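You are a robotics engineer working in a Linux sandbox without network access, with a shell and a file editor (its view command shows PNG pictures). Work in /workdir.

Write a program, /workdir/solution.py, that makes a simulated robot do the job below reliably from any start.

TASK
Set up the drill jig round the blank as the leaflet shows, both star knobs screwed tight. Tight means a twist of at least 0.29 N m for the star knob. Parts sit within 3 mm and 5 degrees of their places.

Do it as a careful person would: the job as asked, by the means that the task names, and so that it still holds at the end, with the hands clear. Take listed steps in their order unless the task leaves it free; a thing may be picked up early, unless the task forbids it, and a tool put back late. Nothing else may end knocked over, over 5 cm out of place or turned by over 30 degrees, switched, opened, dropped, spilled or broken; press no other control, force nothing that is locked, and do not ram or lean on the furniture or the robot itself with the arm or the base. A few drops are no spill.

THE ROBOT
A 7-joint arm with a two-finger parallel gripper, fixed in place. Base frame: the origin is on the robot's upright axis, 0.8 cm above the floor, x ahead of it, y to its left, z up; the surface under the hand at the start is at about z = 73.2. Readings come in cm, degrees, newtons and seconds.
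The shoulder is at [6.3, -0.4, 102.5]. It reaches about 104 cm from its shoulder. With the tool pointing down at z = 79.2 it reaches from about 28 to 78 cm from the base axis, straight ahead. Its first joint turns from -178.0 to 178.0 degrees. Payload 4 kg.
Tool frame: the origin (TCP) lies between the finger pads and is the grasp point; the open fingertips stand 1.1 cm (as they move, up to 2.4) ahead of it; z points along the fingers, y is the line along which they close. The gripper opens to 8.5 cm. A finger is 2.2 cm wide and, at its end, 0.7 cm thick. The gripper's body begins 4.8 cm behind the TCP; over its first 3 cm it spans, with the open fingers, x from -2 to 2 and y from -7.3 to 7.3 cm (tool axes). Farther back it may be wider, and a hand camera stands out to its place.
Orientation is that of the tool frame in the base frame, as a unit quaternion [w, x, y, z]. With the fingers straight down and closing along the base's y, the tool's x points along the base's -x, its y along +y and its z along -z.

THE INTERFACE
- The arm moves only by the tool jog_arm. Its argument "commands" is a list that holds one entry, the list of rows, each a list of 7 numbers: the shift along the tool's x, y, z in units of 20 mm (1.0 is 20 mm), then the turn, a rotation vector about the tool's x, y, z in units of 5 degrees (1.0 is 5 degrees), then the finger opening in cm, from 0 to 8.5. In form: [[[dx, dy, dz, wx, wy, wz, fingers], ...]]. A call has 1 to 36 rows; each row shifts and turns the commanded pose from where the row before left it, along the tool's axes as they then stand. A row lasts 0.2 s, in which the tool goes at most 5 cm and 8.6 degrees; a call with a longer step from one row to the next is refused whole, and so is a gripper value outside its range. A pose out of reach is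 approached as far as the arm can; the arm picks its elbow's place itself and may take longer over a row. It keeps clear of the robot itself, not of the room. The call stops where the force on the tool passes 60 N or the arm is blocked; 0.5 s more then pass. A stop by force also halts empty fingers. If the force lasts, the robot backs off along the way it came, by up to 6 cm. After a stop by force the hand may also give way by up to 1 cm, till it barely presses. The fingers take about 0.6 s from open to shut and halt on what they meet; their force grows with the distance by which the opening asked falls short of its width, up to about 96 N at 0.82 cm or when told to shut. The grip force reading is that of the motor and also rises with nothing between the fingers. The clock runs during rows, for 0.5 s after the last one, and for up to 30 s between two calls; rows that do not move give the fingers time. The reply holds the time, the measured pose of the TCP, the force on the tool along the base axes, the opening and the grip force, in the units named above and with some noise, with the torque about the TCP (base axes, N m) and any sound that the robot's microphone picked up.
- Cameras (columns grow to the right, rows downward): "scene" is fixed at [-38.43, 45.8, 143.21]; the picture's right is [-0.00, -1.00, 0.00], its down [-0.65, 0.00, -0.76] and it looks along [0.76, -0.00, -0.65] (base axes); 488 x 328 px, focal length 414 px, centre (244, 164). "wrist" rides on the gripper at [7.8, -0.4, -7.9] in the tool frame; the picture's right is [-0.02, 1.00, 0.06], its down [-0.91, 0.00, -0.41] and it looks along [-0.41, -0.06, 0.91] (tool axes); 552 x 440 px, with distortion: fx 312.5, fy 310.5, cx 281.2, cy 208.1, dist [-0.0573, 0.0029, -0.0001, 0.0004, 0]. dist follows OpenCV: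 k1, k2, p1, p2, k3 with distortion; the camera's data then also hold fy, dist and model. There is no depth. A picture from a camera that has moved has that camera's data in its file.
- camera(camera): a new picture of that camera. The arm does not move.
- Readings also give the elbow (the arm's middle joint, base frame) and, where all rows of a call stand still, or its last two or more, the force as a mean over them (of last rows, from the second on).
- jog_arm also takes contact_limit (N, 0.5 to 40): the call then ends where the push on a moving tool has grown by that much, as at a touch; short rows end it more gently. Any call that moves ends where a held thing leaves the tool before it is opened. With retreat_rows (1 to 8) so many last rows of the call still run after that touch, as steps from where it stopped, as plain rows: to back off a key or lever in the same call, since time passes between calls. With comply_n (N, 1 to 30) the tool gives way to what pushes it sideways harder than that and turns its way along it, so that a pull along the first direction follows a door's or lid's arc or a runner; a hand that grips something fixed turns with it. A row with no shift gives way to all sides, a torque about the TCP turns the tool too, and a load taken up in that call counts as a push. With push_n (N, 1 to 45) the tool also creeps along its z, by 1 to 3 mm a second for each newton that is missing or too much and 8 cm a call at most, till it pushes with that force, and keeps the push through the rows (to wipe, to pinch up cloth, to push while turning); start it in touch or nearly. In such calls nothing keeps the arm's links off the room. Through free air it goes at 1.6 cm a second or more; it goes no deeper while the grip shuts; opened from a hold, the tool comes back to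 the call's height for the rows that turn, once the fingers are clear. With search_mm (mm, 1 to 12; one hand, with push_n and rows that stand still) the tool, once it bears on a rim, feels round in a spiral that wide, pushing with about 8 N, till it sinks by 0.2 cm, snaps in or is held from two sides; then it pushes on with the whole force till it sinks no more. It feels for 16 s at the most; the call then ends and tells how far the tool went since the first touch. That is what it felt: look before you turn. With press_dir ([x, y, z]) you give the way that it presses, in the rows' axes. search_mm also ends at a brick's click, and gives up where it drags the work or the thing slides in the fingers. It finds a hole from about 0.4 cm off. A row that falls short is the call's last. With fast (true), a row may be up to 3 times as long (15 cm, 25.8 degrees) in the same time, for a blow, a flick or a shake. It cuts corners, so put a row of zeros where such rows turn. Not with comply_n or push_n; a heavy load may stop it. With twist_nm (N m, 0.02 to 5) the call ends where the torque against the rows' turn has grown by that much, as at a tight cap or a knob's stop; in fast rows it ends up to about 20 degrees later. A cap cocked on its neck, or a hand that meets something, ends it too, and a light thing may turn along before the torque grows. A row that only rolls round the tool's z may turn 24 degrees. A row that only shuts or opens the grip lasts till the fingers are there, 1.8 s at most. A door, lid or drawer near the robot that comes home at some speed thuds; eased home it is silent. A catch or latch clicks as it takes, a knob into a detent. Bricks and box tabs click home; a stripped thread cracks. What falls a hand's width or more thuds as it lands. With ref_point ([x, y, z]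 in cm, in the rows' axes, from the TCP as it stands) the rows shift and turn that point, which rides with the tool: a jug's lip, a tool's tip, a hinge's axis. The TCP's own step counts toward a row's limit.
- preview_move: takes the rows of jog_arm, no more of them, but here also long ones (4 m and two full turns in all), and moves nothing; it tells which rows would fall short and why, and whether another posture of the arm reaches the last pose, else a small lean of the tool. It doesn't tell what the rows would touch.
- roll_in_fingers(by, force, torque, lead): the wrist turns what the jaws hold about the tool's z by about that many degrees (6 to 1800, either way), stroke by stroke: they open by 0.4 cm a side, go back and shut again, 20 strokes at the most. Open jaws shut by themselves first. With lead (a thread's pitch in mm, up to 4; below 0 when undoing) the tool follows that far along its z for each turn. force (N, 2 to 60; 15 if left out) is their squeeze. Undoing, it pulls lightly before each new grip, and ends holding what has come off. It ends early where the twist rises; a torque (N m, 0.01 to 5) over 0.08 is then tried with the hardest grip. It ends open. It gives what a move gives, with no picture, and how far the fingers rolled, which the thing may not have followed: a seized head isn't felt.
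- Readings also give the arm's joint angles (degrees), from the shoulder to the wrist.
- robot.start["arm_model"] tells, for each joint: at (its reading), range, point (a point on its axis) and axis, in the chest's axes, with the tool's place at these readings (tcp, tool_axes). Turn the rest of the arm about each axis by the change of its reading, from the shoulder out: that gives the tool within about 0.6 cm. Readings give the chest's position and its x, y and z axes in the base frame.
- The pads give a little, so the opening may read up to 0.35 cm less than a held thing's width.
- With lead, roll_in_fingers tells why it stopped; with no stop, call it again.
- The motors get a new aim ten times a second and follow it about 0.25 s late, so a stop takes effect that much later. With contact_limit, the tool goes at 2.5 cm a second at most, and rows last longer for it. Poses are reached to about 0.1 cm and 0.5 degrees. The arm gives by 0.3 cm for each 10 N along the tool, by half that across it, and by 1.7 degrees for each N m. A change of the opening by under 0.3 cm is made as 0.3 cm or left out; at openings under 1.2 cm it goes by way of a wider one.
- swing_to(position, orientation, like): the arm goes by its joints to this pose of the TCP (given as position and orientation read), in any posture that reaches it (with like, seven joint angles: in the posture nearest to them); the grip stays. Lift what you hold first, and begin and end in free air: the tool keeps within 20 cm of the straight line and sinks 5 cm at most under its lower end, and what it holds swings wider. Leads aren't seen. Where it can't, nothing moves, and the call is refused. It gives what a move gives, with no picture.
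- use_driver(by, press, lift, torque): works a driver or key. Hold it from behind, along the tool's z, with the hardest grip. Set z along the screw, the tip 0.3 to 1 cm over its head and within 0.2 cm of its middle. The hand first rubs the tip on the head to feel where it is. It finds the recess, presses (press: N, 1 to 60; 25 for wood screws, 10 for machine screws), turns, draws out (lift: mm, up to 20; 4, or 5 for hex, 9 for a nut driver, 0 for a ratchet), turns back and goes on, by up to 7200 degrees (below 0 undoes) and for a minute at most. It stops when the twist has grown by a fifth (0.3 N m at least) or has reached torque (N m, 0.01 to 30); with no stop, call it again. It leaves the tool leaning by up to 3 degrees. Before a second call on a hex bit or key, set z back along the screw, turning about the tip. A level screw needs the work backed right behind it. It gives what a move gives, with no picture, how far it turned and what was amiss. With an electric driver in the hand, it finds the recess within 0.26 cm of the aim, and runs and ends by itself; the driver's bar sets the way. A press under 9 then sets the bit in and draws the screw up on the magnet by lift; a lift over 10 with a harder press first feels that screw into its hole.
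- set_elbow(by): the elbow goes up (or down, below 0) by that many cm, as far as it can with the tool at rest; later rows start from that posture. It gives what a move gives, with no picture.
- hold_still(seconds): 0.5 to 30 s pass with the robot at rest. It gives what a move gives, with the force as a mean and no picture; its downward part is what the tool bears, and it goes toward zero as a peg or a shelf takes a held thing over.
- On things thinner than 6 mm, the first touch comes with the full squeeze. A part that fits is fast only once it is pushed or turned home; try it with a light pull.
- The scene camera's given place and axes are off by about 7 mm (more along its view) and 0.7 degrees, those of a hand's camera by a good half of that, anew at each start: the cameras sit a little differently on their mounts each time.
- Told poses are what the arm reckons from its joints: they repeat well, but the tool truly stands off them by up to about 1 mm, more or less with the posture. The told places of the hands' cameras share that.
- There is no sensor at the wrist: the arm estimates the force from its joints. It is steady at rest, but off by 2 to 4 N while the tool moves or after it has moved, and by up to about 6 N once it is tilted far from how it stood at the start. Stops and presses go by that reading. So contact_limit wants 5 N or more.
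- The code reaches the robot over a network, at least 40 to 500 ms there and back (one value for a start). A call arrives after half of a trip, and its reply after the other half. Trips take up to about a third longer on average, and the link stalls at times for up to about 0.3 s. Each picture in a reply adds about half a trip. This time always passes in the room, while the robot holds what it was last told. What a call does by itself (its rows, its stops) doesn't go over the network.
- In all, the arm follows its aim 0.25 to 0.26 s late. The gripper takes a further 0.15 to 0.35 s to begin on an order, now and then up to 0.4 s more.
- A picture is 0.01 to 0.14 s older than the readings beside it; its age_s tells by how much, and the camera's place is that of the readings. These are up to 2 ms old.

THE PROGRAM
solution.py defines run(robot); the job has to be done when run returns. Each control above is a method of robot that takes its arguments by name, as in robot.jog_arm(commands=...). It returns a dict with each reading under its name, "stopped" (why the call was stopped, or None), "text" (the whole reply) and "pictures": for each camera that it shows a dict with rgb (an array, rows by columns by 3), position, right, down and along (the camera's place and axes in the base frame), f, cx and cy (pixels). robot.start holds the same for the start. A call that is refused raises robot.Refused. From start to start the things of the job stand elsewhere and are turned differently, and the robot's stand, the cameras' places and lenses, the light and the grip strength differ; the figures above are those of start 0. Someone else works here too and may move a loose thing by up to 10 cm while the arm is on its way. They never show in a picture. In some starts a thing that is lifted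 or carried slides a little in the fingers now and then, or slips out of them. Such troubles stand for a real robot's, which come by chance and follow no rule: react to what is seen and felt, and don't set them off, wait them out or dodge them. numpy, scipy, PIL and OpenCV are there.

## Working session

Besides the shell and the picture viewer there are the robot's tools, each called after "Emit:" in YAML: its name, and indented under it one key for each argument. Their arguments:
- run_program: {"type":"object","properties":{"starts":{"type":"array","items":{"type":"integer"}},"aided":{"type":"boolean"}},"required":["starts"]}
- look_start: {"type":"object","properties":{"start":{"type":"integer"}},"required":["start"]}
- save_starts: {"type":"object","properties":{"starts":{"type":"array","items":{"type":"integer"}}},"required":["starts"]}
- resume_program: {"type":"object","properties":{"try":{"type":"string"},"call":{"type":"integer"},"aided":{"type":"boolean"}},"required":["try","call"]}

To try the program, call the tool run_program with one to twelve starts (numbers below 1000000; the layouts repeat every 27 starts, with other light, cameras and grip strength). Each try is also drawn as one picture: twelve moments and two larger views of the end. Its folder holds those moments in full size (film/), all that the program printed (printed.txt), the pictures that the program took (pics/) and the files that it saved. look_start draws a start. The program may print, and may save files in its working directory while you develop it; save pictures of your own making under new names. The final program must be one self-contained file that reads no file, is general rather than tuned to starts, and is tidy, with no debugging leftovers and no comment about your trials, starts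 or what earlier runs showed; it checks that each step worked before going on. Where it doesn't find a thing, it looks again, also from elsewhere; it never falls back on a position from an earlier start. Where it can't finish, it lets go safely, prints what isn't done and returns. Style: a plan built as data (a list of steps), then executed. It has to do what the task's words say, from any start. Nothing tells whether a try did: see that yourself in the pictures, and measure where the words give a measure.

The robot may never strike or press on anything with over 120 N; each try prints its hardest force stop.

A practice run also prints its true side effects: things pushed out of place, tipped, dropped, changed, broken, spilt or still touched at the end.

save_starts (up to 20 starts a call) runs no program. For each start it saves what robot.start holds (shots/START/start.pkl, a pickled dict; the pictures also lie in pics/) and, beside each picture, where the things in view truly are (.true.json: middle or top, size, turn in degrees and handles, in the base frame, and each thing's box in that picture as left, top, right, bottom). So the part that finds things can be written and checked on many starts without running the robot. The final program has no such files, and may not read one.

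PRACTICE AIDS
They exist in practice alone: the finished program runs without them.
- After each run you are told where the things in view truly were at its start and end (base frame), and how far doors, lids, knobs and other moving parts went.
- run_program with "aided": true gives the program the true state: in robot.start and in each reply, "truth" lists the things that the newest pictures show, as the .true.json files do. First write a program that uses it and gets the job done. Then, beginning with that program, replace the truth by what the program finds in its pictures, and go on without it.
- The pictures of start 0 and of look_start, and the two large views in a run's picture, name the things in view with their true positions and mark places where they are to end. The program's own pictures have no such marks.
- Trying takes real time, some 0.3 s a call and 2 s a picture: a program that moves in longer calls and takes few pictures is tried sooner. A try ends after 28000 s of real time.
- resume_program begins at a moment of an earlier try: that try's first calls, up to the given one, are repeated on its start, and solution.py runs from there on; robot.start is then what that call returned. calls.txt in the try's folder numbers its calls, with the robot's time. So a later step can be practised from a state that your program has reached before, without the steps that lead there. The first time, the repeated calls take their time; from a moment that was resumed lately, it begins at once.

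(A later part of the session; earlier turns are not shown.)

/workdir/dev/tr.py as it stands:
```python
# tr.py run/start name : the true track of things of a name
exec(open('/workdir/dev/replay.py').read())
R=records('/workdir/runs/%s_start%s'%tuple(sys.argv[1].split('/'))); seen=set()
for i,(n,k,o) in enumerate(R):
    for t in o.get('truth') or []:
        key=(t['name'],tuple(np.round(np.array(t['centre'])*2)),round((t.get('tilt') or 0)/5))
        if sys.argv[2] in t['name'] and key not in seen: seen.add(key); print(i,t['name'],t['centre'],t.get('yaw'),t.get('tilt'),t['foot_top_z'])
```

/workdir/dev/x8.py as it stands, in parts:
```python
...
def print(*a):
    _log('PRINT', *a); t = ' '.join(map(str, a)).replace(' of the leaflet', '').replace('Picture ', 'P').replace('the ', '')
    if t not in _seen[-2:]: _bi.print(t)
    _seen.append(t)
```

Emit:
run_program:
  starts: [163,160,101,122,151,152,153,155,156,157]
  aided: true

```text
start 163: the program ran to its end; ended at 1957 s after 667 calls; force stops 0; side effects: none; picture: runs/022_start163/film.png
truly, at the start (base frame, cm): jig base middle [43.3, 42.0, 78.8], turned -34.0 degrees; locating pin middle [19.6, 55.8, 76.7], turned -147.0 degrees; rest button middle [8.2, 48.9, 76.2], turned 41.0 degrees; locating pin middle [38.8, 57.4, 76.7], turned 134.0 degrees; rest button middle [43.5, 32.0, 76.2], turned -40.0 degrees; aluminium blank middle [58.7, 24.3, 75.6], turned -38.0 degrees; bush plate middle [36.6, 30.4, 76.6], turned -41.0 degrees; gold drill bush middle [67.2, 18.8, 76.2], turned -5.0 degrees; black drill bush middle [53.4, 15.8, 76.2], turned -45.0 degrees; black drill bush middle [28.6, 56.9, 76.2], turned 87.0 degrees; gold drill bush middle [25.8, 53.8, 76.2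], turned 45.0 degrees; spacer middle [22.5, 63.8, 76.5], turned 45.0 degrees; thick washer middle [34.5, 61.0, 76.6], turned -44.0 degrees; spacer middle [22.1, 59.2, 76.5], turned -154.0 degrees; thick washer middle [28.0, 66.8, 76.6], turned 126.0 degrees; star knob middle [59.6, 35.8, 76.6], turned 139.0 degrees
truly, at the end (base frame, cm): jig base middle [43.5, 42.4, 78.8], turned -33.0 degrees; aluminium blank middle [43.5, 42.4, 78.8], turned -33.0 degrees; bush plate middle [43.5, 42.4, 80.6], turned 147.0 degrees; gold drill bush middle [67.2, 18.8, 76.2], turned -5.0 degrees; black drill bush middle [53.4, 15.8, 76.2], turned -45.0 degrees; black drill bush middle [28.6, 56.9, 76.2], turned 87.0 degrees; gold drill bush middle [25.8, 53.8, 76.2], turned 45.0 degrees; spacer middle [35.4, 47.7, 78.5], turned -49.0 degrees; thick washer middle [51.6, 37.1, 81.4], turned -102.0 degrees; thick washer middle [35.5, 47.7, 81.4], turned 167.0 degrees; star knob middle [51.6, 37.1, 83.4], turned 114.0 degrees; star knob middle [35.4, 47.7, 83.4], turned -32.0 degrees; pin rail middle [19.4, 48.0, 75.6], turned -44.0 degrees; washer pegs middle [31.2, 63.9, 75.8], turned 139.0 degrees; plate rest middle [36.3, 29.9, 75.5], turned -37.0 degrees; drill jig leaflet middle [59.0, 57.0, 88.8], turned -45.0 degrees
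P6: fingers met something on their way to bush plate.
P6: no bush plate is in sight.
END

start 160: the program ran to its end; ended at 1638 s after 602 calls; force stops 0; side effects: none; picture: runs/022_start160/film.png
truly, at the start (base frame, cm): jig base middle [49.7, 42.7, 78.5], turned -49.0 degrees; locating pin middle [18.7, 58.9, 76.6], turned -153.0 degrees; rest button middle [38.9, 40.8, 76.1], turned 10.0 degrees; locating pin middle [26.0, 40.6, 76.6], turned 57.0 degrees; rest button middle [70.2, 23.3, 76.1], turned 113.0 degrees; aluminium blank middle [36.5, 56.3, 75.6], turned -136.0 degrees; bush plate middle [36.6, 33.3, 76.7], turned -54.0 degrees; gold drill bush middle [46.4, 24.3, 76.1], turned -73.0 degrees; black drill bush middle [36.9, 45.3, 76.1], turned 173.0 degrees; black drill bush middle [30.0, 66.5, 76.1], turned 66.0 degrees; gold drill bush middle [40.3, 69.5, 76.1], turned -154.0 degrees; spacer middle [26.8, 54.9, 76.4], turned 165.0 degrees; thick washer middle [56.3, 26.7, 76.7], turned -5.0 degrees; spacer middle [31.0, 61.0, 76.4], turned -129.0 degrees; thick washer middle [63.6, 24.9, 76.7], turned -20.0 degrees; star knob middle [55.6, 13.3, 76.5], turned -33.0 degrees
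truly, at the end (base frame, cm): 
END

start 101: the program ran to its end; ended at 3211 s after 1255 calls; force stops 0; side effects: none; picture: runs/022_start101/film.png
truly, at the start (base frame, cm): jig base middle [31.7, 52.9, 77.2], turned -61.0 degrees; locating pin middle [25.8, 72.0, 75.2], turned 177.0 degrees; rest button middle [14.9, 56.6, 74.8], turned 42.0 degrees; locating pin middle [6.3, 65.8, 75.2], turned -108.0 degrees; rest button middle [26.3, 82.6, 74.8], turned -153.0 degrees; aluminium blank middle [19.6, 71.0, 74.2], turned -47.0 degrees; bush plate middle [22.8, 40.7, 75.4], turned 113.0 degrees; gold drill bush middle [37.3, 60.1, 74.8], turned 166.0 degrees; black drill bush middle [58.1, 39.6, 74.8], turned 140.0 degrees; black drill bush middle [15.7, 63.0, 74.8], turned 176.0 degrees; gold drill bush middle [21.7, 79.2, 74.8], turned 103.0 degrees; spacer middle [53.3, 38.0, 75.1], turned 96.0 degrees; thick washer middle [34.1, 34.2, 75.5], turned -5.0 degrees; spacer middle [24.6, 51.3, 75.1], turned -51.0 degrees; thick washer middle [41.6, 31.2, 75.5], turned 160.0 degrees; star knob middle [41.5, 55.5, 75.2], turned -128.0 degrees
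truly, at the end (base frame, cm): jig base middle [31.9, 53.2, 77.2], turned -62.0 degrees; aluminium blank middle [31.8, 53.2, 77.1], turned -62.0 degrees; bush plate middle [31.9, 53.2, 78.7], turned 118.0 degrees; gold drill bush middle [37.3, 60.1, 74.8], turned 166.0 degrees; black drill bush middle [58.1, 39.6, 74.8], turned 140.0 degrees; black drill bush middle [15.7, 63.0, 74.8], turned 176.0 degrees; gold drill bush middle [21.7, 79.2, 74.8], turned 103.0 degrees; thick washer middle [35.9, 45.6, 79.4], turned -6.0 degrees; spacer middle [35.9, 45.6, 76.8], turned -17.0 degrees; thick washer middle [27.9, 60.8, 79.4], turned 170.0 degrees; star knob middle [35.9, 45.6, 81.2], turned 95.0 degrees; star knob middle [27.8, 60.8, 81.2], turned -158.0 degrees; drill jig leaflet middle [48.1, 68.3, 86.8], turned -44.0 degrees; plate rest middle [22.6, 42.6, 74.3], turned -60.0 degrees; pin rail middle [4.5, 61.0, 74.3], turned -46.0 degrees; washer pegs middle [37.9, 32.7, 74.7], turned -21.0 degrees
P6: fingers missed bush plate.
P6: fingers met something on their way to bush plate.
P6: no bush plate is in sight.
END

start 122: the program ran to its end; ended at 2223 s after 806 calls; force stops 0; side effects: dj rest on the floor; picture: runs/022_start122/film.png
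truly, at the start (base frame, cm): jig base middle [36.4, 63.3, 77.5], turned -44.0 degrees; locating pin middle [21.9, 64.5, 75.6], turned 9.0 degrees; rest button middle [42.0, 43.8, 75.1], turned 91.0 degrees; locating pin middle [36.1, 36.6, 75.6], turned 163.0 degrees; rest button middle [23.6, 74.4, 75.1], turned 56.0 degrees; aluminium blank middle [14.0, 76.6, 74.6], turned -28.0 degrees; bush plate middle [27.8, 46.4, 75.8], turned 141.0 degrees; gold drill bush middle [52.3, 30.7, 75.1], turned 151.0 degrees; black drill bush middle [45.2, 35.3, 75.1], turned 62.0 degrees; black drill bush middle [11.8, 65.3, 75.1], turned -161.0 degrees; gold drill bush middle [16.3, 87.0, 75.1], turned -43.0 degrees; spacer middle [38.0, 46.5, 75.5], turned -32.0 degrees; thick washer middle [47.9, 41.6, 75.7], turned -31.0 degrees; spacer middle [57.2, 51.6, 75.5], turned -173.0 degrees; thick washer middle [54.9, 36.6, 75.7], turned 134.0 degrees; star knob middle [7.5, 70.1, 75.5], turned 88.0 degrees
truly, at the end (base frame, cm): jig base middle [36.2, 63.1, 77.5], turned -42.0 degrees; locating pin middle [40.2, 59.6, 76.3], turned 70.0 degrees; aluminium blank middle [36.2, 63.2, 77.5], turned 138.0 degrees; bush plate middle [36.2, 63.1, 79.1], turned -42.0 degrees; gold drill bush middle [52.3, 30.7, 75.1], turned 151.0 degrees; black drill bush middle [45.2, 35.3, 75.1], turned 62.0 degrees; black drill bush middle [11.8, 65.3, 75.1], turned -161.0 degrees; gold drill bush middle [16.3, 87.0, 75.1], turned -43.0 degrees; thick washer middle [42.6, 57.3, 79.8], turned -13.0 degrees; spacer middle [29.7, 69.0, 77.2], turned -95.0 degrees; thick washer middle [29.8, 68.9, 79.8], turned 173.0 degrees; star knob middle [29.8, 68.9, 81.6], turned 163.0 degrees; star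 knob middle [42.5, 57.4, 81.6], turned 46.0 degrees; drill jig leaflet middle [47.4, 77.2, 88.1], turned -36.0 degrees; pin rail middle [6.8, 62.1, 74.7], turned -36.0 degrees; washer pegs middle [51.4, 39.1, 75.0], turned -35.0 degrees
END

start 151: the program ran to its end; ended at 2970 s after 983 calls; force stops 0; side effects: dj rest hangs over the edge; picture: runs/022_start151/film.png
truly, at the start (base frame, cm): jig base middle [39.7, 57.6, 77.5], turned -38.0 degrees; locating pin middle [1.0, 63.5, 75.4], turned 24.0 degrees; rest button middle [30.6, 54.2, 74.9], turned 130.0 degrees; locating pin middle [26.2, 43.0, 75.4], turned -127.0 degrees; rest button middle [52.9, 48.4, 74.9], turned 168.0 degrees; aluminium blank middle [47.7, 35.0, 74.4], turned 167.0 degrees; bush plate middle [29.5, 46.8, 75.4], turned 146.0 degrees; gold drill bush middle [14.8, 71.7, 74.9], turned -93.0 degrees; black drill bush middle [43.5, 43.5, 74.9], turned 129.0 degrees; black drill bush middle [18.8, 49.9, 74.9], turned -57.0 degrees; gold drill bush middle [71.4, 50.2, 74.9], turned -62.0 degrees; spacer middle [23.8, 73.2, 75.3], turned -116.0 degrees; thick washer middle [21.6, 60.6, 75.4], turned 54.0 degrees; spacer middle [34.7, 52.2, 75.3], turned -89.0 degrees; thick washer middle [26.6, 67.4, 75.4], turned -125.0 degrees; star knob middle [23.3, 86.4, 75.4], turned 52.0 degrees
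truly, at the end (base frame, cm): jig base middle [39.9, 57.9, 77.5], turned -39.0 degrees; rest button middle [41.0, 59.2, 75.6], turned -24.0 degrees; rest button middle [38.8, 56.5, 75.6], turned -158.0 degrees; aluminium blank middle [34.9, 52.5, 75.7], turned -18.0 degrees; bush plate middle [38.3, 56.5, 78.9], turned -52.0 degrees; gold drill bush middle [14.8, 71.7, 74.9], turned -93.0 degrees; black drill bush middle [49.8, 39.9, 74.9], turned -65.0 degrees; black drill bush middle [18.7, 49.8, 74.9], turned -58.0 degrees; gold drill bush middle [71.4, 50.2, 74.9], turned -62.0 degrees; spacer middle [32.6, 63.6, 77.1], turned -59.0 degrees; thick washer middle [21.0, 61.1, 75.4], turned 50.0 degrees; spacer middle [47.1, 52.1, 77.1], turned 165.0 degrees; thick washer middle [26.4, 67.5, 75.4], turned -128.0 degrees; star knob middle [23.3, 86.4, 75.4], turned 52.0 degrees; star knob middle [57.5, 41.0, 75.4], turned 162.0 degrees; drill jig leaflet middle [49.4, 73.0, 86.6], turned -44.0 degrees
P2: rest button is not where it was.
P6: fingers met something on their way to bush plate.
P6: fingers missed bush plate.
P6: fingers met something on their way to bush plate.
P6: bush plate left fingers.
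FAILED 7 drops left 0

start 152: the program ran to its end; ended at 1706 s after 663 calls; force stops 0; side effects: none; picture: runs/022_start152/film.png
truly, at the start (base frame, cm): jig base middle [29.8, 50.9, 77.2], turned -32.0 degrees; locating pin middle [4.2, 76.8, 75.1], turned 136.0 degrees; rest button middle [29.3, 41.4, 74.6], turned -27.0 degrees; locating pin middle [1.3, 58.3, 75.1], turned 29.0 degrees; rest button middle [7.0, 44.6, 74.6], turned 64.0 degrees; aluminium blank middle [10.6, 67.0, 74.0], turned -38.0 degrees; bush plate middle [18.3, 38.2, 75.1], turned -28.0 degrees; gold drill bush middle [-5.3, 50.1, 74.6], turned 43.0 degrees; black drill bush middle [21.0, 66.0, 74.6], turned -135.0 degrees; black drill bush middle [55.4, 44.7, 74.6], turned -76.0 degrees; gold drill bush middle [16.0, 77.7, 74.6], turned 92.0 degrees; spacer middle [5.4, 55.2, 74.9], turned -105.0 degrees; thick washer middle [34.4, 33.9, 75.0], turned 159.0 degrees; spacer middle [14.0, 50.4, 74.9], turned 167.0 degrees; thick washer middle [41.4, 30.2, 75.0], turned 136.0 degrees; star knob middle [48.3, 44.3, 75.0], turned 134.0 degrees
truly, at the end (base frame, cm): 
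P6: fingers met something on their way to bush plate.
FAILED 7 drops left 1

start 153: the program ran to its end; ended at 2325 s after 750 calls; force stops 0; side effects: dj rest hangs over the edge; picture: runs/022_start153/film.png
truly, at the start (base frame, cm): jig base middle [43.5, 42.3, 78.0], turned -62.0 degrees; locating pin middle [17.1, 46.1, 75.9], turned 86.0 degrees; rest button middle [37.2, 58.3, 75.4], turned 68.0 degrees; locating pin middle [60.6, 29.9, 75.9], turned -53.0 degrees; rest button middle [45.6, 10.2, 75.4], turned -90.0 degrees; aluminium blank middle [27.9, 65.0, 74.8], turned -50.0 degrees; bush plate middle [27.5, 35.9, 75.8], turned 125.0 degrees; gold drill bush middle [38.6, 68.9, 75.4], turned 11.0 degrees; black drill bush middle [49.3, 48.8, 75.4], turned -166.0 degrees; black drill bush middle [27.0, 47.0, 75.4], turned 68.0 degrees; gold drill bush middle [30.1, 43.4, 75.4], turned 42.0 degrees; spacer middle [35.4, 38.7, 75.7], turned -60.0 degrees; thick washer middle [47.3, 19.1, 76.0], turned -22.0 degrees; spacer middle [21.2, 60.5, 75.7], turned 82.0 degrees; thick washer middle [54.0, 13.5, 76.0], turned -27.0 degrees; star knob middle [62.2, 21.7, 75.8], turned 21.0 degrees
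truly, at the end (base frame, cm): jig base middle [46.8, 44.3, 78.0], turned -66.0 degrees; aluminium blank middle [46.8, 44.4, 78.0], turned -66.0 degrees; bush plate middle [46.9, 44.4, 79.8], turned 114.0 degrees; gold drill bush middle [38.6, 68.9, 75.4], turned 11.0 degrees; black drill bush middle [51.2, 49.5, 75.4], turned -167.0 degrees; black drill bush middle [26.8, 47.2, 75.4], turned 69.0 degrees; gold drill bush middle [29.8, 43.0, 75.4], turned 38.0 degrees; spacer middle [42.9, 53.2, 77.7], turned 4.0 degrees; thick washer middle [50.8, 35.5, 80.6], turned 19.0 degrees; spacer middle [50.8, 35.5, 77.7], turned 111.0 degrees; thick washer middle [42.9, 53.2, 80.6], turned 2.0 degrees; star knob middle [42.9, 53.2, 82.6], turned -101.0 degrees; star knob middle [50.8, 35.5, 82.6], turned -135.0 degrees; drill jig leaflet middle [60.0, 54.8, 86.8], turned -54.0 degrees; pin rail middle [16.3, 54.8, 74.8], turned -55.0 degrees; plate rest middle [23.7, 33.7, 74.7], turned -92.0 degrees
P5: no spacer is in sight.
P6: fingers missed bush plate.
END

start 155: the program ran to its end; ended at 736 s after 306 calls; force stops 1, the hardest at 60 N; side effects: none; picture: runs/022_start155/film.png
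truly, at the start (base frame, cm): jig base middle [31.7, 52.9, 77.2], turned -61.0 degrees; locating pin middle [25.8, 72.0, 75.2], turned 177.0 degrees; rest button middle [14.9, 56.6, 74.8], turned 42.0 degrees; locating pin middle [6.3, 65.8, 75.2], turned -108.0 degrees; rest button middle [26.3, 82.6, 74.8], turned -153.0 degrees; aluminium blank middle [19.6, 71.0, 74.2], turned -47.0 degrees; bush plate middle [22.8, 40.7, 75.4], turned 113.0 degrees; gold drill bush middle [37.3, 60.1, 74.8], turned 166.0 degrees; black drill bush middle [58.1, 39.6, 74.8], turned 140.0 degrees; black drill bush middle [15.7, 63.0, 74.8], turned 176.0 degrees; gold drill bush middle [21.7, 79.2, 74.8], turned 103.0 degrees; spacer middle [53.3, 38.0, 75.1], turned 96.0 degrees; thick washer middle [34.1, 34.2, 75.5], turned -5.0 degrees; spacer middle [24.6, 51.3, 75.1], turned -51.0 degrees; thick washer middle [41.6, 31.2, 75.5], turned 160.0 degrees; star knob middle [41.5, 55.5, 75.2], turned -128.0 degrees
truly, at the end (base frame, cm): jig base middle [31.6, 53.0, 77.2], turned -61.0 degrees; locating pin middle [34.2, 48.3, 75.9], turned 59.0 degrees; locating pin middle [29.1, 57.7, 75.9], turned -35.0 degrees; aluminium blank middle [31.6, 53.0, 77.1], turned -61.0 degrees; bush plate middle [24.8, 48.7, 74.1], turned 122.0 degrees; gold drill bush middle [37.3, 60.1, 74.8], turned 166.0 degrees; black drill bush middle [15.7, 63.0, 74.8], turned 176.0 degrees; gold drill bush middle [21.7, 79.2, 74.8], turned 103.0 degrees; spacer middle [27.4, 60.5, 76.8], turned 170.0 degrees; thick washer middle [34.1, 34.2, 75.5], turned -5.0 degrees; spacer middle [35.8, 45.5, 76.8], turned -25.0 degrees; thick washer middle [41.6, 31.2, 75.5], turned 160.0 degrees; star knob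 middle [41.5, 55.5, 75.2], turned -128.0 degrees; star knob middle [29.9, 26.9, 75.2], turned -60.0 degrees; pin rail middle [4.5, 61.0, 74.3], turned -46.0 degrees; plate rest middle [22.0, 42.3, 74.3], turned -57.0 degrees
n view_from
    self.travel(self.arm.within_reach(next((pose for pose in poses if self.arm.cramp(pose) < -8), poses[-1])))
    ~~~~~~~~~~~^^^^^^^^^^^^^^^^^^^^^^^^^^^^^^^^^^^^^^^^^^^^^^^^^^^^^^^^^^^^^^^^^^^^^^^^^^^^^^^^^^^^^^^^^^^^^^^
  File "solution.py", line 1155, in travel
    arm.move(*(self.route(poses, hand_skin(WIDE), 2.5) if self.leaflet else poses), goal, stride=4.5)
    ~~~~~~~~^^^^^^^^^^^^^^^^^^^^^^^^^^^^^^^^^^^^^^^^^^^^^^^^^^^^^^^^^^^^^^^^^^^^^^^^^^^^^^^^^^^^^^^^^
  File "solution.py", line 1020, in move
    raise Trouble(f"arm {stopped}")
<run_path>.Trouble: arm stopped in row 6: arm was blocked (arm near robot's body); commanded pose is now measured one

start 156: the program ran to its end; ended at 3489 s after 1225 calls; force stops 1, the hardest at 60 N; side effects: none; picture: runs/022_start156/film.png
truly, at the start (base frame, cm): jig base middle [51.4, 40.3, 78.1], turned -58.0 degrees; locating pin middle [23.9, 61.3, 76.2], turned -124.0 degrees; rest button middle [70.2, 22.1, 75.7], turned 87.0 degrees; locating pin middle [25.6, 58.4, 76.2], turned 50.0 degrees; rest button middle [68.6, 27.2, 75.7], turned -16.0 degrees; aluminium blank middle [35.6, 63.5, 75.1], turned 123.0 degrees; bush plate middle [38.3, 33.7, 76.3], turned 127.0 degrees; gold drill bush middle [33.2, 55.0, 75.7], turned -159.0 degrees; black drill bush middle [14.4, 53.6, 75.7], turned 134.0 degrees; black drill bush middle [55.1, 13.8, 75.7], turned -94.0 degrees; gold drill bush middle [40.9, 41.2, 75.7], turned -12.0 degrees; spacer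 middle [31.0, 59.4, 76.0], turned -25.0 degrees; thick washer middle [62.9, 25.4, 76.3], turned -56.0 degrees; spacer middle [36.8, 47.2, 76.0], turned -136.0 degrees; thick washer middle [64.8, 17.9, 76.3], turned -104.0 degrees; star knob middle [56.3, 8.4, 76.1], turned -56.0 degrees
truly, at the end (base frame, cm): jig base middle [54.9, 45.1, 78.1], turned -27.0 degrees; aluminium blank middle [54.9, 45.2, 78.1], turned -26.0 degrees; bush plate middle [54.9, 45.1, 79.7], turned -27.0 degrees; gold drill bush middle [33.2, 55.0, 75.7], turned -159.0 degrees; black drill bush middle [14.4, 53.6, 75.7], turned 134.0 degrees; black drill bush middle [55.1, 13.8, 75.7], turned -94.0 degrees; gold drill bush middle [38.1, 40.0, 75.6], turned -56.0 degrees; thick washer middle [47.1, 49.1, 80.5], turned -110.0 degrees; star knob middle [47.0, 49.1, 82.3], turned -110.0 degrees; star knob middle [62.8, 41.2, 82.3], turned -120.0 degrees; drill jig leaflet middle [67.4, 57.6, 87.1], turned -50.0 degrees; plate rest middle [37.4, 34.2, 75.2], turned -48.0 degrees; pin rail middle [23.3, 51.2, 75.2], turned -50.0 degrees; washer pegs middle [63.9, 21.7, 75.5], turned -77.0 degrees
P4: fingers missed blank.
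P4: fingers met something on their way to blank.
P6: fingers met something on their way to bush plate.
P6: fingers missed bush plate.
P6: fingers missed bush plate.
END

start 157: the program ran to its end; ended at 1816 s after 669 calls; force stops 0; side effects: none; picture: runs/022_start157/film.png
truly, at the start (base frame, cm): jig base middle [47.0, 50.8, 77.4], turned 121.0 degrees; locating pin middle [16.3, 66.4, 75.5], turned -75.0 degrees; rest button middle [59.4, 33.9, 75.0], turned 82.0 degrees; locating pin middle [23.3, 48.7, 75.5], turned -149.0 degrees; rest button middle [44.8, 37.5, 75.0], turned -76.0 degrees; aluminium blank middle [27.8, 75.3, 74.4], turned -46.0 degrees; bush plate middle [37.0, 33.4, 75.6], turned -54.0 degrees; gold drill bush middle [27.3, 58.4, 75.0], turned -17.0 degrees; black drill bush middle [21.0, 60.7, 75.0], turned -10.0 degrees; black drill bush middle [47.9, 24.7, 75.0], turned 129.0 degrees; gold drill bush middle [37.3, 66.7, 75.0], turned 46.0 degrees; spacer middle [21.5, 65.7, 75.3], turned -143.0 degrees; thick washer middle [50.4, 28.7, 75.6], turned -40.0 degrees; spacer middle [70.5, 37.9, 75.3], turned -58.0 degrees; thick washer middle [57.5, 25.5, 75.6], turned 169.0 degrees; star knob middle [28.5, 48.4, 75.4], turned -30.0 degrees
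truly, at the end (base frame, cm): jig base middle [48.2, 51.7, 77.4], turned 118.0 degrees; aluminium blank middle [48.3, 51.7, 77.4], turned -62.0 degrees; bush plate middle [48.3, 51.7, 79.1], turned -62.0 degrees; gold drill bush middle [27.2, 58.3, 75.0], turned -17.0 degrees; black drill bush middle [21.0, 60.7, 75.0], turned -10.0 degrees; black drill bush middle [47.9, 24.7, 75.0], turned 129.0 degrees; gold drill bush middle [37.3, 66.7, 75.0], turned 46.0 degrees; thick washer middle [52.5, 43.9, 79.8], turned -42.0 degrees; spacer middle [52.4, 43.8, 77.1], turned 28.0 degrees; thick washer middle [44.1, 59.5, 79.8], turned -180.0 degrees; star knob middle [52.4, 43.9, 81.6], turned 147.0 degrees; star knob middle [44.1, 59.5, 81.6], turned -114.0 degrees; drill jig leaflet middle [57.8, 67.0, 88.0], turned -47.0 degrees; plate rest middle [37.2, 36.0, 74.5], turned -61.0 degrees; pin rail middle [14.0, 58.1, 75.6], turned -52.0 degrees; washer pegs middle [54.0, 27.1, 74.8], turned -25.0 degrees
P2: rest button is not where it was.
P4: fingers missed blank.
END
```

```bash
cd /workdir; cat > dev/kn.sh <<'E'
#!/bin/bash
# knob summary: r roll, ! stopped, (shift,turn of the base), W steps=twist
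for f in /workdir/runs/$1_start${2:-*}/log.txt; do echo -n "$(basename $(dirname $f) | cut -d t -f3): "; awk '/^attempt/{k=($2 ~ /star/)} k&&/^tighten/{printf "T "} /roll/{ if ($0 ~ /twist/) printf "r! "; else printf "r "} /push_n.: 30/{n++} /wrench/{printf "W%d=%s ", n-1, $3; n=0} /proud #1[45]/{printf "h%s | ", $5} k&&/PRINT P/{printf "[%s] ", substr($0,33)} /track_jig/{s=$0; sub(/.*<jig base \[/,"",s); gsub(/[]y]/,"",s); split(s,a," "); d=sqrt((a[1]-x)^2+(a[2]-y)^2); t=a[4]-w; if(k&&(d>.4||t>3||t<-3)) printf "(%.1f,%.0f) ",d,t; x=a[1];y=a[2];w=a[4]}' $f; echo; done
E
chmod +x dev/kn.sh; dev/kn.sh 022
```

```text
101: T r r r! W8=0.07 r! W13=0.12 r! W6=0.58 h0.05 | T r r r! W8=0.06 r! W17=0.16 r! W18=0.21 r! W15=0.11 r! W18=0.26 r! W18=0.22 r! W15=0.16 r! W18=0.30 r! W18=0.33 r! W18=0.46 h0.08 | 
122: T r r r! W8=0.06 r! W8=0.12 r! W5=0.72 h0.03 | T r! W8=-0.03 r! W8=0.03 r! W8=0.07 r! W8=-0.06 r! W8=-0.02 r r! W8=0.02 r! W10=0.14 r! W7=0.60 h0.09 | 
151: 
152: 
153: T r r r! W10=0.57 h0.11 | T r r r! W15=0.60 h0.12 | 
155: 
156: T r r r! W8=-0.01 r! W9=0.60 h0.06 | T r r r! W8=-0.10 r! W9=0.64 h0.11 | 
157: T r r r! W14=0.61 h0.02 | T r r r! W12=0.56 h0.02 | 
160: T r r r! W8=0.08 r! W8=0.70 h0.07 | T r r r! W9=0.16 (0.6,0) r! (1.4,4) W8=0.11 (0.8,2) r! (0.8,1) W5=0.58 (1.2,4) h-0.09 | 
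163: T r r r r! W11=0.12 r! W10=0.83 h0.04 | T r r r r! W8=0.15 r! W7=0.56 h0.09 | 
```

```bash
cd /workdir && f=runs/022_start101/log.txt; n=$(grep -n 'wrench => 0.30' $f | cut -d: -f1); sed -n "$((n-31)),$((n))p" $f | sed "s/{'push_n': 30}/P/; s/J\[.*//; s/as was asked.*/STOP/; s/{'by.*5}//; s/jog_//" | cut -c5-140 | awk 'NR<12||NR%2'; python3 dev/tr.py 022/101 'star knob' | tail -n 14 | awk '{printf "%s:%s/%s ",$1,$6,$7}'; echo; f=runs/022_start160/log.txt; n=$(grep -n 'wrench => 0.11' $f | cut -d: -f1); sed -n "$((n-20)),$((n))p" $f | sed "s/{'push_n': 30}/P/; s/as was asked.*/STOP/; s/{'by.*5}//; s/jog_//; s/the twist.*J/! J/" | cut -c5-165
```

```text
1158 t3060  n7 g5.1 {'contact_limit': 12} -> <[27.74 60.72 83.53] [-44.16   0.28   0.24]> F[-1. -0. -2.] M[ 0.26 -0.03 -0.23] op5.08/0  
1159 t3072 roll n1 g0.0  -> <[27.74 60.79 83.43] [-44.92   0.32   0.13]> F[-1. -1. -2.] M[ 0.31  0.01 -0.19] op5.48/0 the twist at the w
1160 t3073  n2 g5.1  -> <[27.78 60.77 88.36] [-44.92  -0.06  -0.15]> F[-1. -0. -3.] M[ 0.25  0.   -0.15] op5.08/0    
1161 pic 294
ack_jig view => <jig base [31.88 53.17 73.58] y118.4 t0.0 m0.99> TRUE jig base err [-0.02  0.07 -0.12] tilt 0 yaw -62.0
1162 t3074  n1 g5.1  -> <[27.8  60.74 86.71] [-45.03  -0.11  -0.04]> F[-2. -1. -2.] M[ 0.21 -0.13 -0.26] op5.08/0    
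1163 t3076  n7 g5.1 {'contact_limit': 12} -> <[27.82 60.76 83.41] [-44.92   0.17   0.19]> F[-2. -0. -1.] M[ 0.25 -0.21 -0.18] op5.08/0  
1164 t3078  n3 g5.1  -> <[27.88 60.7  83.5 ] [15.06  0.36  0.07]> F[-1. -1. -2.] M[ 0.33 -0.11 -0.27] op5.08/0    
1165 t3079  n1 g0.0  -> <[27.84 60.73 83.54] [14.93  0.23 -0.03]> F[-1.  0. -2.] M[-0.19 -0.25 -0.35] op3.72/32    
1166 t3081  n6 g0.0 P -> <[27.83 60.73 83.52] [14.82  0.47  0.05]> F[ -4. -13.  30.] M[ 0.14 -0.1  -0.21] op3.67/32    
1167 t3082  n3 g0.0 P -> <[27.85 60.74 83.46] [13.44  0.81  0.02]> F[ -3. -12.  29.] M[ 0.01 -0.24  0.16] op3.67/32    
1169 t3085  n3 g0.0 P -> <[27.9  60.76 83.34] [9.98 0.7  0.05]> F[ -2. -10.  30.] M[-0.13 -0.14  0.51] op3.72/31    
1171 t3087  n3 g0.0 P -> <[27.96 60.72 83.22] [5.96 0.48 0.32]> F[ -2. -12.  29.] M[-0.02  0.05  0.46] op3.76/31    
1173 t3090  n3 g0.0 P -> <[28.01 60.73 83.1 ] [1.72 0.69 0.45]> F[ -1. -11.  30.] M[-0.14  0.07  0.43] op3.81/32    
1175 t3092  n3 g0.0 P -> <[28.04 60.72 82.98] [-2.18  0.45  0.24]> F[ -1. -12.  30.] M[0.11 0.13 0.29] op3.81/32    
1177 t3094  n3 g0.0 P -> <[28.07 60.69 82.86] [-6.54  0.55  0.38]> F[ -1. -12.  28.] M[-0.05 -0.02  0.22] op3.81/32    
1179 t3097  n3 g0.0 P -> <[28.1  60.68 82.75] [-10.44   0.76   0.53]> F[ -0. -14.  30.] M[-0.06  0.04  0.26] op3.76/32    
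1181 t3099  n3 g0.0 P -> <[28.11 60.66 82.6 ] [-14.71   0.38   0.63]> F[ -1. -13.  29.] M[-0.08 -0.07  0.22] op3.72/32    
1183 t3102  n3 g0.0 P -> <[28.12 60.62 82.45] [-18.53   0.36   0.64]> F[ -1. -14.  29.] M[ 0.1  -0.11  0.25] op3.63/32    
1185 t3105  n1 g4.8  -> <[28.12 60.61 82.35] [-20.28   0.39   0.42]> F[-1. -2. -2.] M[ 0.41 -0.27 -0.03] op4.75/0    
1187 t3107  n1 g4.8  -> <[28.15 60.56 85.3 ] [-20.17  -0.34  -0.06]> F[-1. -0. -2.] M[ 0.26 -0.07 -0.13] op4.75/0    
0:75.2]/-128.0 834:83.5]/-120.0 836:83.2]/-120.0 837:82.1]/-120.0 846:81.7]/9.0 856:81.2]/119.0 
562 t1565  n6 g5.1 {'contact_limit': 12} -> <[44.69 49.77 85.31] [55.03  0.05 -0.15]> F[ 2. -0.  0.] M[0.15 0.37 0.05] op5.24/0    J[ 48  54 -10  58   9  69  -2]
563 t1578 roll n1 g0.0  -> <[44.6  50.58 85.35] [56.21  0.57  0.09]> F[ 3. -0. -1.] M[0.31 0.56 0.09] op5.47/0 ! J[ 48  54 -11  57   9  69  -1]
564 t1579  n2 g5.1  -> <[44.74 49.75 90.05] [56.1  -0.16 -0.3 ]> F[ 2.  1. -1.] M[0.05 0.4  0.05] op5.12/0    J[ 48  52 -11  53   9  76  -1]
565 pic 135
ack_jig view => <jig base [50.87 44.6  75.12] y135.0 t0.0 m0.73> TRUE jig base err [0.07 0.   0.12] tilt 0 yaw -45.0
566 t1582  n1 g5.1  -> <[44.75 50.76 88.19] [56.1  -0.15  0.21]> F[ 2. -0.  0.] M[ 0.06  0.42 -0.01] op5.12/0    J[ 48  54 -11  52   9  75  -1]
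567 t1584  n7 g5.1 {'contact_limit': 12} -> <[44.72 50.68 85.03] [56.05  0.1  -0.05]> F[ 0. -0.  0.] M[ 0.17  0.04 -0.03] op5.08/0    J[ 48  55 -10  56   9  70  
568 t1585  n1 g0.0  -> <[44.64 50.91 85.14] [56.62  0.47  0.14]> F[-2.  2.  2.] M[-0.64 -1.91  0.21] op3.79/73    J[ 48  55 -11  56   9  70  -1]
569 t1587  n6 g0.0 P -> <[44.63 51.05 85.08] [56.3   0.95  1.05]> F[-8. -3. 32.] M[-0.23  0.94  0.56] op3.79/75    J[ 48  55 -11  56   9  69  -1]
570 t1588  n3 g0.0 P -> <[44.62 51.06 85.03] [54.25  0.93  1.07]> F[-7. -4. 29.] M[-0.53 -0.67  0.16] op3.79/74    J[ 48  55 -11  56   8  69  -3]
571 t1590  n3 g0.0 P -> <[44.61 51.07 84.98] [52.2   1.28  0.52]> F[-3. -9. 31.] M[ 0.6   0.86 -0.39] op3.79/72    J[ 48  55 -10  57   8  68  -5]
572 t1591  n3 g0.0 P -> <[44.64 51.12 84.9 ] [50.05  1.27  0.55]> F[-1. -4. 25.] M[ 1.18  1.78 -0.48] op3.76/72    J[49 55 -9 57  8 68 -7]
573 t1592  n3 g0.0 P -> <[44.64 51.11 84.81] [48.31  1.17  0.36]> F[-0. -8. 28.] M[ 1.36  1.79 -0.64] op3.76/71    J[49 55 -9 56  8 68 -8]
574 t1593  n3 g0.0 P -> <[44.65 51.12 84.76] [46.15  1.2   0.48]> F[-10.  -4.  34.] M[-0.85 -1.14  0.58] op3.76/71    J[ 49  55  -8  57   7  68 -10]
575 t1594  n3 g0.0 P -> <[44.62 51.11 84.69] [44.3   1.49  0.63]> F[-6. -6. 30.] M[ 0.06 -0.88 -0.48] op3.76/70    J[ 49  55  -8  57   7  67 -12]
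576 t1596  n3 g0.0 P -> <[44.63 51.13 84.63] [42.45  1.19  0.52]> F[-6. -5. 29.] M[ 0.29 -0.28 -0.65] op3.76/70    J[ 50  55  -8  57   6  68 -14]
577 t1597  n3 g0.0 P -> <[44.65 51.13 84.55] [40.38  1.14  0.44]> F[-9.  1. 29.] M[-0.91 -0.93  1.01] op3.72/70    J[ 50  55  -7  57   6  68 -16]
578 t1599  n1 g4.8  -> <[44.71 51.11 84.52] [40.38  1.07  0.58]> F[ 2. -0.  2.] M[0.29 0.49 0.11] op4.84/0    J[ 50  55  -7  57   6  68 -15]
579 t1600  n1 g4.8  -> <[44.74 50.78 85.28] [39.87 -0.74 -0.71]> F[3. 2. 0.] M[-0.11  0.54 -0.04] op4.84/0    J[ 50  56  -6  53   6  72 -16]
580 t1600  n1 g4.8  -> <[44.73 51.07 87.51] [40.39 -0.28  0.23]> F[ 2.  1. -1.] M[0.01 0.27 0.06] op4.84/0    J[ 50  54  -7  52   6  74 -15]
ench => 0.11 
```

```bash
cd /workdir && cat > dev/t58.py <<'E'
# per wrench: free Mz before, Mz series, knob yaw relative to base (truth)
import sys,pickle,numpy as np
def load(p):
    f=open(p,'rb')
    while True:
        try: yield pickle.load(f)
        except EOFError: return
for a in sys.argv[2:]:
    free=[];ser=[];rel=[];mx=[]
    for i,(n,k,o) in enumerate(load('/workdir/runs/%s_start%s/log.pkl'%tuple(a.split('/')))):
        if 'moment' not in o: continue
        T=o.get('truth') or []; kn=[t for t in T if t['name']=='star knob' and np.hypot(*(np.array(t['centre'])-o['position'])[:2])<2.5]; b=[t for t in T if t['name']=='jig base']
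        r=(kn[0]['yaw']-b[0]['yaw']) if kn and b else np.nan
        if k.get('push_n')==30: ser.append(o['moment'][2]); mx.append(o['moment'][0]); rel.append(r)
        else:
            if ser:
                z=np.mean(free[-4:-1])
                print(a,i,'zero%5.2f(%5.2f)'%(z,free[-2]),'sdx%.1f'%np.std(mx),'rel %.0f>%.0f'%(rel[0],rel[-1]),' '.join('%d'%round(10*(x-z)) for x in ser) if sys.argv[1]=='v' else '%.2f'%(np.mean(ser[-4:])-z)); ser=[];rel=[];mx=[]
            free.append(o['moment'][2])
E
python3 dev/t58.py v 022/160 021/160 022/101 022/163 022/156 022/157 022/153 021/118
```

```text
022/160 485 zero 0.11( 0.15) sdx0.6 rel -1>-17 0 1 1 0 1 -2 -2 2 0
022/160 507 zero 0.09( 0.02) sdx1.1 rel -21>-36 -2 -2 -2 -4 -3 5 6 5 8
022/160 556 zero 0.04( 0.12) sdx0.6 rel nan>nan 1 0 0 -1 2 2 -1 1 4 0
022/160 578 zero 0.00(-0.03) sdx0.8 rel nan>nan 6 2 -4 -5 -6 6 -5 -7 10
022/160 597 zero 0.07(-0.03) sdx1.6 rel nan>nan 3 10 0 4 5 12
021/160 362 zero 0.06( 0.08) sdx0.6 rel -2>-18 0 3 2 1 2 -4 -3 3 -3
021/160 377 zero 0.04( 0.11) sdx1.1 rel -19>-32 2 -3 3 2 -2 -4 -4 -5 5
021/160 394 zero 0.05( 0.11) sdx0.9 rel -33>-48 -3 2 1 2 4 0 2 1 10 4 9
021/160 435 zero 0.11( 0.13) sdx0.8 rel nan>nan 0 1 1 0 -3 1 2 1 2 1 3 5 5 -3 -6
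021/160 452 zero 0.02(-0.07) sdx1.2 rel nan>nan 10 -4 10 -7 -8 12 -9 13 4 5 6
021/160 488 zero 0.06( 0.11) sdx1.4 rel nan>nan 9 4 14 12
021/160 524 zero 0.11( 0.15) sdx0.4 rel nan>nan 0 16 16
021/160 562 zero 0.08(-0.02) sdx0.8 rel nan>nan 13 -5 18 15
022/101 871 zero-0.19(-0.28) sdx0.1 rel 180>166 -1 2 1 1 1 2 2 3 3
022/101 898 zero-0.16(-0.24) sdx0.1 rel 165>160 -1 1 3 3 4 4 5 5 4 4 4 3 3 1
022/101 918 zero-0.27(-0.16) sdx0.1 rel 160>156 0 2 5 6 8 10 10
022/101 965 zero-0.21(-0.14) sdx0.1 rel nan>nan 1 1 1 0 1 1 2 4 4
022/101 996 zero-0.25(-0.18) sdx0.1 rel nan>nan 1 5 5 5 6 6 7 7 7 6 6 5 5 4 4 4 4 4
022/101 1028 zero-0.14(-0.10) sdx0.1 rel nan>nan -1 1 2 3 4 5 6 6 5 6 6 5 5 5 6 5 4 3 1
022/101 1057 zero-0.27(-0.23) sdx0.2 rel nan>nan 0 4 4 7 9 7 7 7 6 7 7 6 6 4 4 2
022/101 1090 zero-0.09(-0.08) sdx0.2 rel nan>nan 0 4 6 7 7 6 5 4 3 3 4 3 3 2 3 2 3 4 5
022/101 1123 zero-0.18(-0.26) sdx0.1 rel nan>nan 0 4 4 5 5 5 5 5 5 5 4 5 5 4 4 3 4 4 5
022/101 1152 zero-0.15(-0.19) sdx0.1 rel nan>nan 0 5 6 7 6 6 5 5 4 5 5 5 4 3 3 2
022/101 1185 zero-0.24(-0.27) sdx0.1 rel nan>nan 0 4 6 7 9 7 6 7 6 5 5 5 4 5 5 5 5 5 7
022/101 1217 zero-0.24(-0.24) sdx0.1 rel nan>nan 3 4 6 7 7 6 7 8 7 6 6 5 5 3 3 4 5 6 7
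022/101 1250 zero-0.18(-0.21) sdx0.1 rel nan>nan 1 6 6 5 5 4 5 4 4 5 5 5 3 3 4 5 6 7 7
022/163 563 zero 0.24( 0.25) sdx0.8 rel 185>165 -1 0 2 0 -1 -2 2 1 1 3 -3 -6
022/163 587 zero 0.14( 0.06) sdx1.0 rel 161>147 -7 4 3 0 4 3 -3 3 7 9 9
022/163 641 zero 0.10( 0.12) sdx0.4 rel nan>nan 0 1 2 3 1 3 -1 0 0
022/163 662 zero 0.21( 0.25) sdx1.0 rel nan>nan -4 -2 0 -2 1 6 3 3
022/156 1126 zero-0.16(-0.09) sdx0.4 rel nan>nan 0 2 0 3 2 3 2 0 2
022/156 1149 zero-0.18(-0.11) sdx0.2 rel nan>nan 0 4 6 6 5 7 8 7 7 9
022/156 1197 zero-0.12(-0.03) sdx0.5 rel -47>-63 1 1 1 0 2 -2 -2 1 3
022/156 1220 zero-0.02( 0.02) sdx0.5 rel -68>-83 -4 5 7 0 2 2 4 7 8 9
022/157 612 zero-0.05(-0.03) sdx0.2 rel 55>29 0 0 2 3 2 2 2 3 5 6 5 7 6 7 8
022/157 664 zero 0.00( 0.00) sdx0.3 rel nan>nan 0 1 1 1 2 2 2 2 3 5 6 5 6
022/153 690 zero 0.03(-0.01) sdx0.3 rel nan>nan 1 0 0 1 2 2 3 5 6 5 5
022/153 745 zero-0.01( 0.20) sdx0.2 rel -10>-35 1 2 2 0 3 2 3 4 3 5 6 4 6 5 6 7
021/118 328 zero-0.12(-0.10) sdx1.1 rel -107>-122 1 -1 0 0 -1 -2 2 -4 -2
021/118 343 zero-0.11(-0.09) sdx1.0 rel -126>-139 3 -5 -5 -6 -6 -7 -4 -4 -7
021/118 357 zero-0.12(-0.17) sdx1.0 rel -140>-148 5 3 10 8 0 6 14 11
021/118 392 zero-0.14(-0.17) sdx1.0 rel nan>nan -1 0 -1 -2 -2 4 3 -1 3
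021/118 407 zero-0.05(-0.08) sdx1.1 rel nan>nan -4 -4 6 -2 8 7 -4 5 -5
021/118 418 zero-0.17(-0.13) sdx1.2 rel nan>nan 8 7 3 8 11
```

```bash
cd /workdir && python3 - <<'E'
import sys,pickle,numpy as np,glob,re,collections
def load(p):
    f=open(p,'rb')
    while True:
        try: yield pickle.load(f)
        except Exception: return
heard=collections.Counter(); out=[]
for p in sorted(glob.glob('runs/019*/log.pkl')+glob.glob('runs/02*/log.pkl')):
    M=[];g=[];free=[];Z=[];fin=[];ser=[];op=[]
    for n,k,o in load(p):
        for h in re.findall(r'heard: (.*)',o.get('text','')): heard[h]+=1
        if 'moment' not in o: continue
        if k.get('push_n')==30: M.append(o['moment']); g.append(o['grasp_force']); ser.append(o['moment'][2]); op.append(o['opening'])
        else:
            if ser:
                z=np.mean(free[-4:-1]); Z.append(z)
                if np.mean(ser[-4:])>.4: fin.append(np.mean(ser[-4:])-z)
                ser=[]
            free.append(o['moment'][2])
    if M: out.append((np.median(g),p[5:-8],np.std(np.diff(M,axis=0),0)/1.41,np.mean(Z),fin,np.median(op)))
for g,p,sd,z,fin,op in sorted(out,key=lambda x:x[0]): print('%3.0f'%g,p,'w%.1f'%op,np.round(sd[1:],2),'z%.2f'%z,np.round(fin,2))
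print(heard)
E
```

```text
 32 022_start101 w3.8 [0.09 0.12] z-0.20 [0.85 0.63]
 43 021_start158 w4.0 [0.21 0.13] z-0.03 [0.56 0.63]
 44 022_start157 w3.9 [0.14 0.12] z-0.03 [0.66 0.56]
 46 022_start153 w4.3 [0.22 0.11] z0.01 [0.54 0.61]
 46 019_start120 w3.8 [0.08 0.1 ] z0.04 [0.53 0.6 ]
 53 019_start112 w4.2 [0.35 0.42] z-0.07 [0.74 0.57]
 54 021_start154 w3.8 [0.38 0.18] z0.06 [0.48 0.57]
 58 019_start114 w3.9 [0.2  0.15] z0.11 [0.47 0.56]
 58 019_start115 w3.8 [0.22 0.16] z-0.02 [0.62 0.65]
 64 019_start111 w3.8 [0.75 0.36] z0.01 [0.79 0.59]
 66 019_start117 w3.9 [0.12 0.12] z0.04 [0.57 0.52]
 67 022_start163 w4.2 [0.44 0.25] z0.17 [0.69 0.35]
 68 021_start150 w4.3 [0.19 0.11] z-0.06 [0.68 0.64]
 74 022_start160 w3.8 [0.9  0.36] z0.06 [0.6  0.52]
 75 019_start106 w3.7 [0.4  0.35] z0.07 [0.7  0.44]
 75 021_start160 w3.8 [0.9 0.6] z0.07 [0.63 0.72 1.   1.05 1.01]
 76 021_start118 w3.9 [0.45 0.39] z-0.12 [0.76 0.73]
 78 022_start156 w3.9 [0.25 0.22] z-0.12 [0.78 0.66]
 81 019_start116 w4.2 [0.21 0.1 ] z0.20 [0.35 0.41]
 82 019_start113 w4.0 [0.67 0.43] z0.01 [0.48 0.53]
 92 019_start122 w3.8 [0.32 0.16] z-0.03 [0.79 0.59]
 94 022_start122 w3.7 [0.46 0.22] z-0.02 [0.69 0.62]
Counter({'thud': 3})
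```

```bash
cd /workdir; for s in 108 117 122 33; do grep -h 'n1 g2\.[0-9] \|n1 g0.0' runs/021_start$s/log.txt | sed 's/.*n1 \(g[0-9.]*\).* op\([^ ]*\).*/\1:\2/' | sed -n '2,4p;12,13p' | tr '\n' ' '; grep -o ' s[01]\.[0-9]* ' runs/021_start$s/log.txt; done; grep -n 'PRINT\|^drag\|inspect\|INJ\|close_on\|^set_down' runs/022_start152/log.txt | tail -n 22 | sed 's/inspect <.*=> /inspect /' | cut -c1-170
```

```text
g0.0:2.55/96 g2.3:2.59/18 g2.3:2.59/16 g0.0:2.55/96 g0.0:2.55/96  s0.935 
g0.0:8.52/0 g0.0:8.52/0 g0.0:2.68/66 g2.4:2.72/18 g2.4:2.72/19  s0.978 
g0.0:8.53/0 g0.0:2.67/96 g2.4:2.64/26 g2.4:2.64/20 g0.0:2.64/96  s0.958 
g0.0:8.53/0 g0.0:8.53/0 g0.0:2.81/89 g2.5:2.77/18 g2.5:2.77/18  s1.004 
690:PRINT Picture 6 of the leaflet: the fingers met something on their way to the bush plate.
716:  inspect <bush plate [25.77 44.74 73.34] y149.2 t0.0 m1.00> 
728:drag <bush plate [25.77 44.74 73.34] y149.2 t0.0 m1.00>
740:  inspect <bush plate [25.77 44.76 73.34] y149.2 t0.0 m1.00> 
747:PRINT Picture 6 of the leaflet: the fingers met something on their way to the bush plate.
773:  inspect <bush plate [25.77 44.76 73.34] y149.2 t0.0 m0.99> 
785:drag <bush plate [25.77 44.76 73.34] y149.2 t0.0 m0.99>
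797:  inspect <bush plate [25.79 44.75 73.34] y149.2 t0.0 m1.00> 
804:PRINT Picture 6 of the leaflet: the fingers met something on their way to the bush plate.
831:  inspect <bush plate [25.76 44.75 73.34] y149.2 t0.0 m1.00> 
843:drag <bush plate [25.76 44.75 73.34] y149.2 t0.0 m1.00>
855:  inspect <bush plate [25.77 44.76 73.34] y149.2 t0.0 m0.99> TRUE bush plate err [-0.03  0.06 -0.06] tilt 180 yaw -31.0
862:PRINT Picture 6 of the leaflet: the fingers met something on their way to the bush plate.
888:  inspect <bush plate [25.76 44.75 73.34] y149.1 t0.0 m1.00> TRUE bush plate err [-0.04  0.05 -0.06] tilt 180 yaw -31.0
900:drag <bush plate [25.76 44.75 73.34] y149.1 t0.0 m1.00>
912:  inspect <bush plate [25.75 44.77 73.34] y149.2 t0.0 m1.00> 
919:PRINT Picture 6 of the leaflet: the fingers met something on their way to the bush plate.
945:  inspect <bush plate [25.77 44.77 73.34] y149.2 t0.0 m1.00> 
957:drag <bush plate [25.77 44.77 73.34] y149.2 t0.0 m1.00>
969:  inspect <bush plate [25.73 44.77 73.34] y149.2 t0.0 m1.00> 
976:PRINT Picture 6 of the leaflet: the fingers met something on their way to the bush plate.
979:PRINT FAILED 7 drops left 1
```

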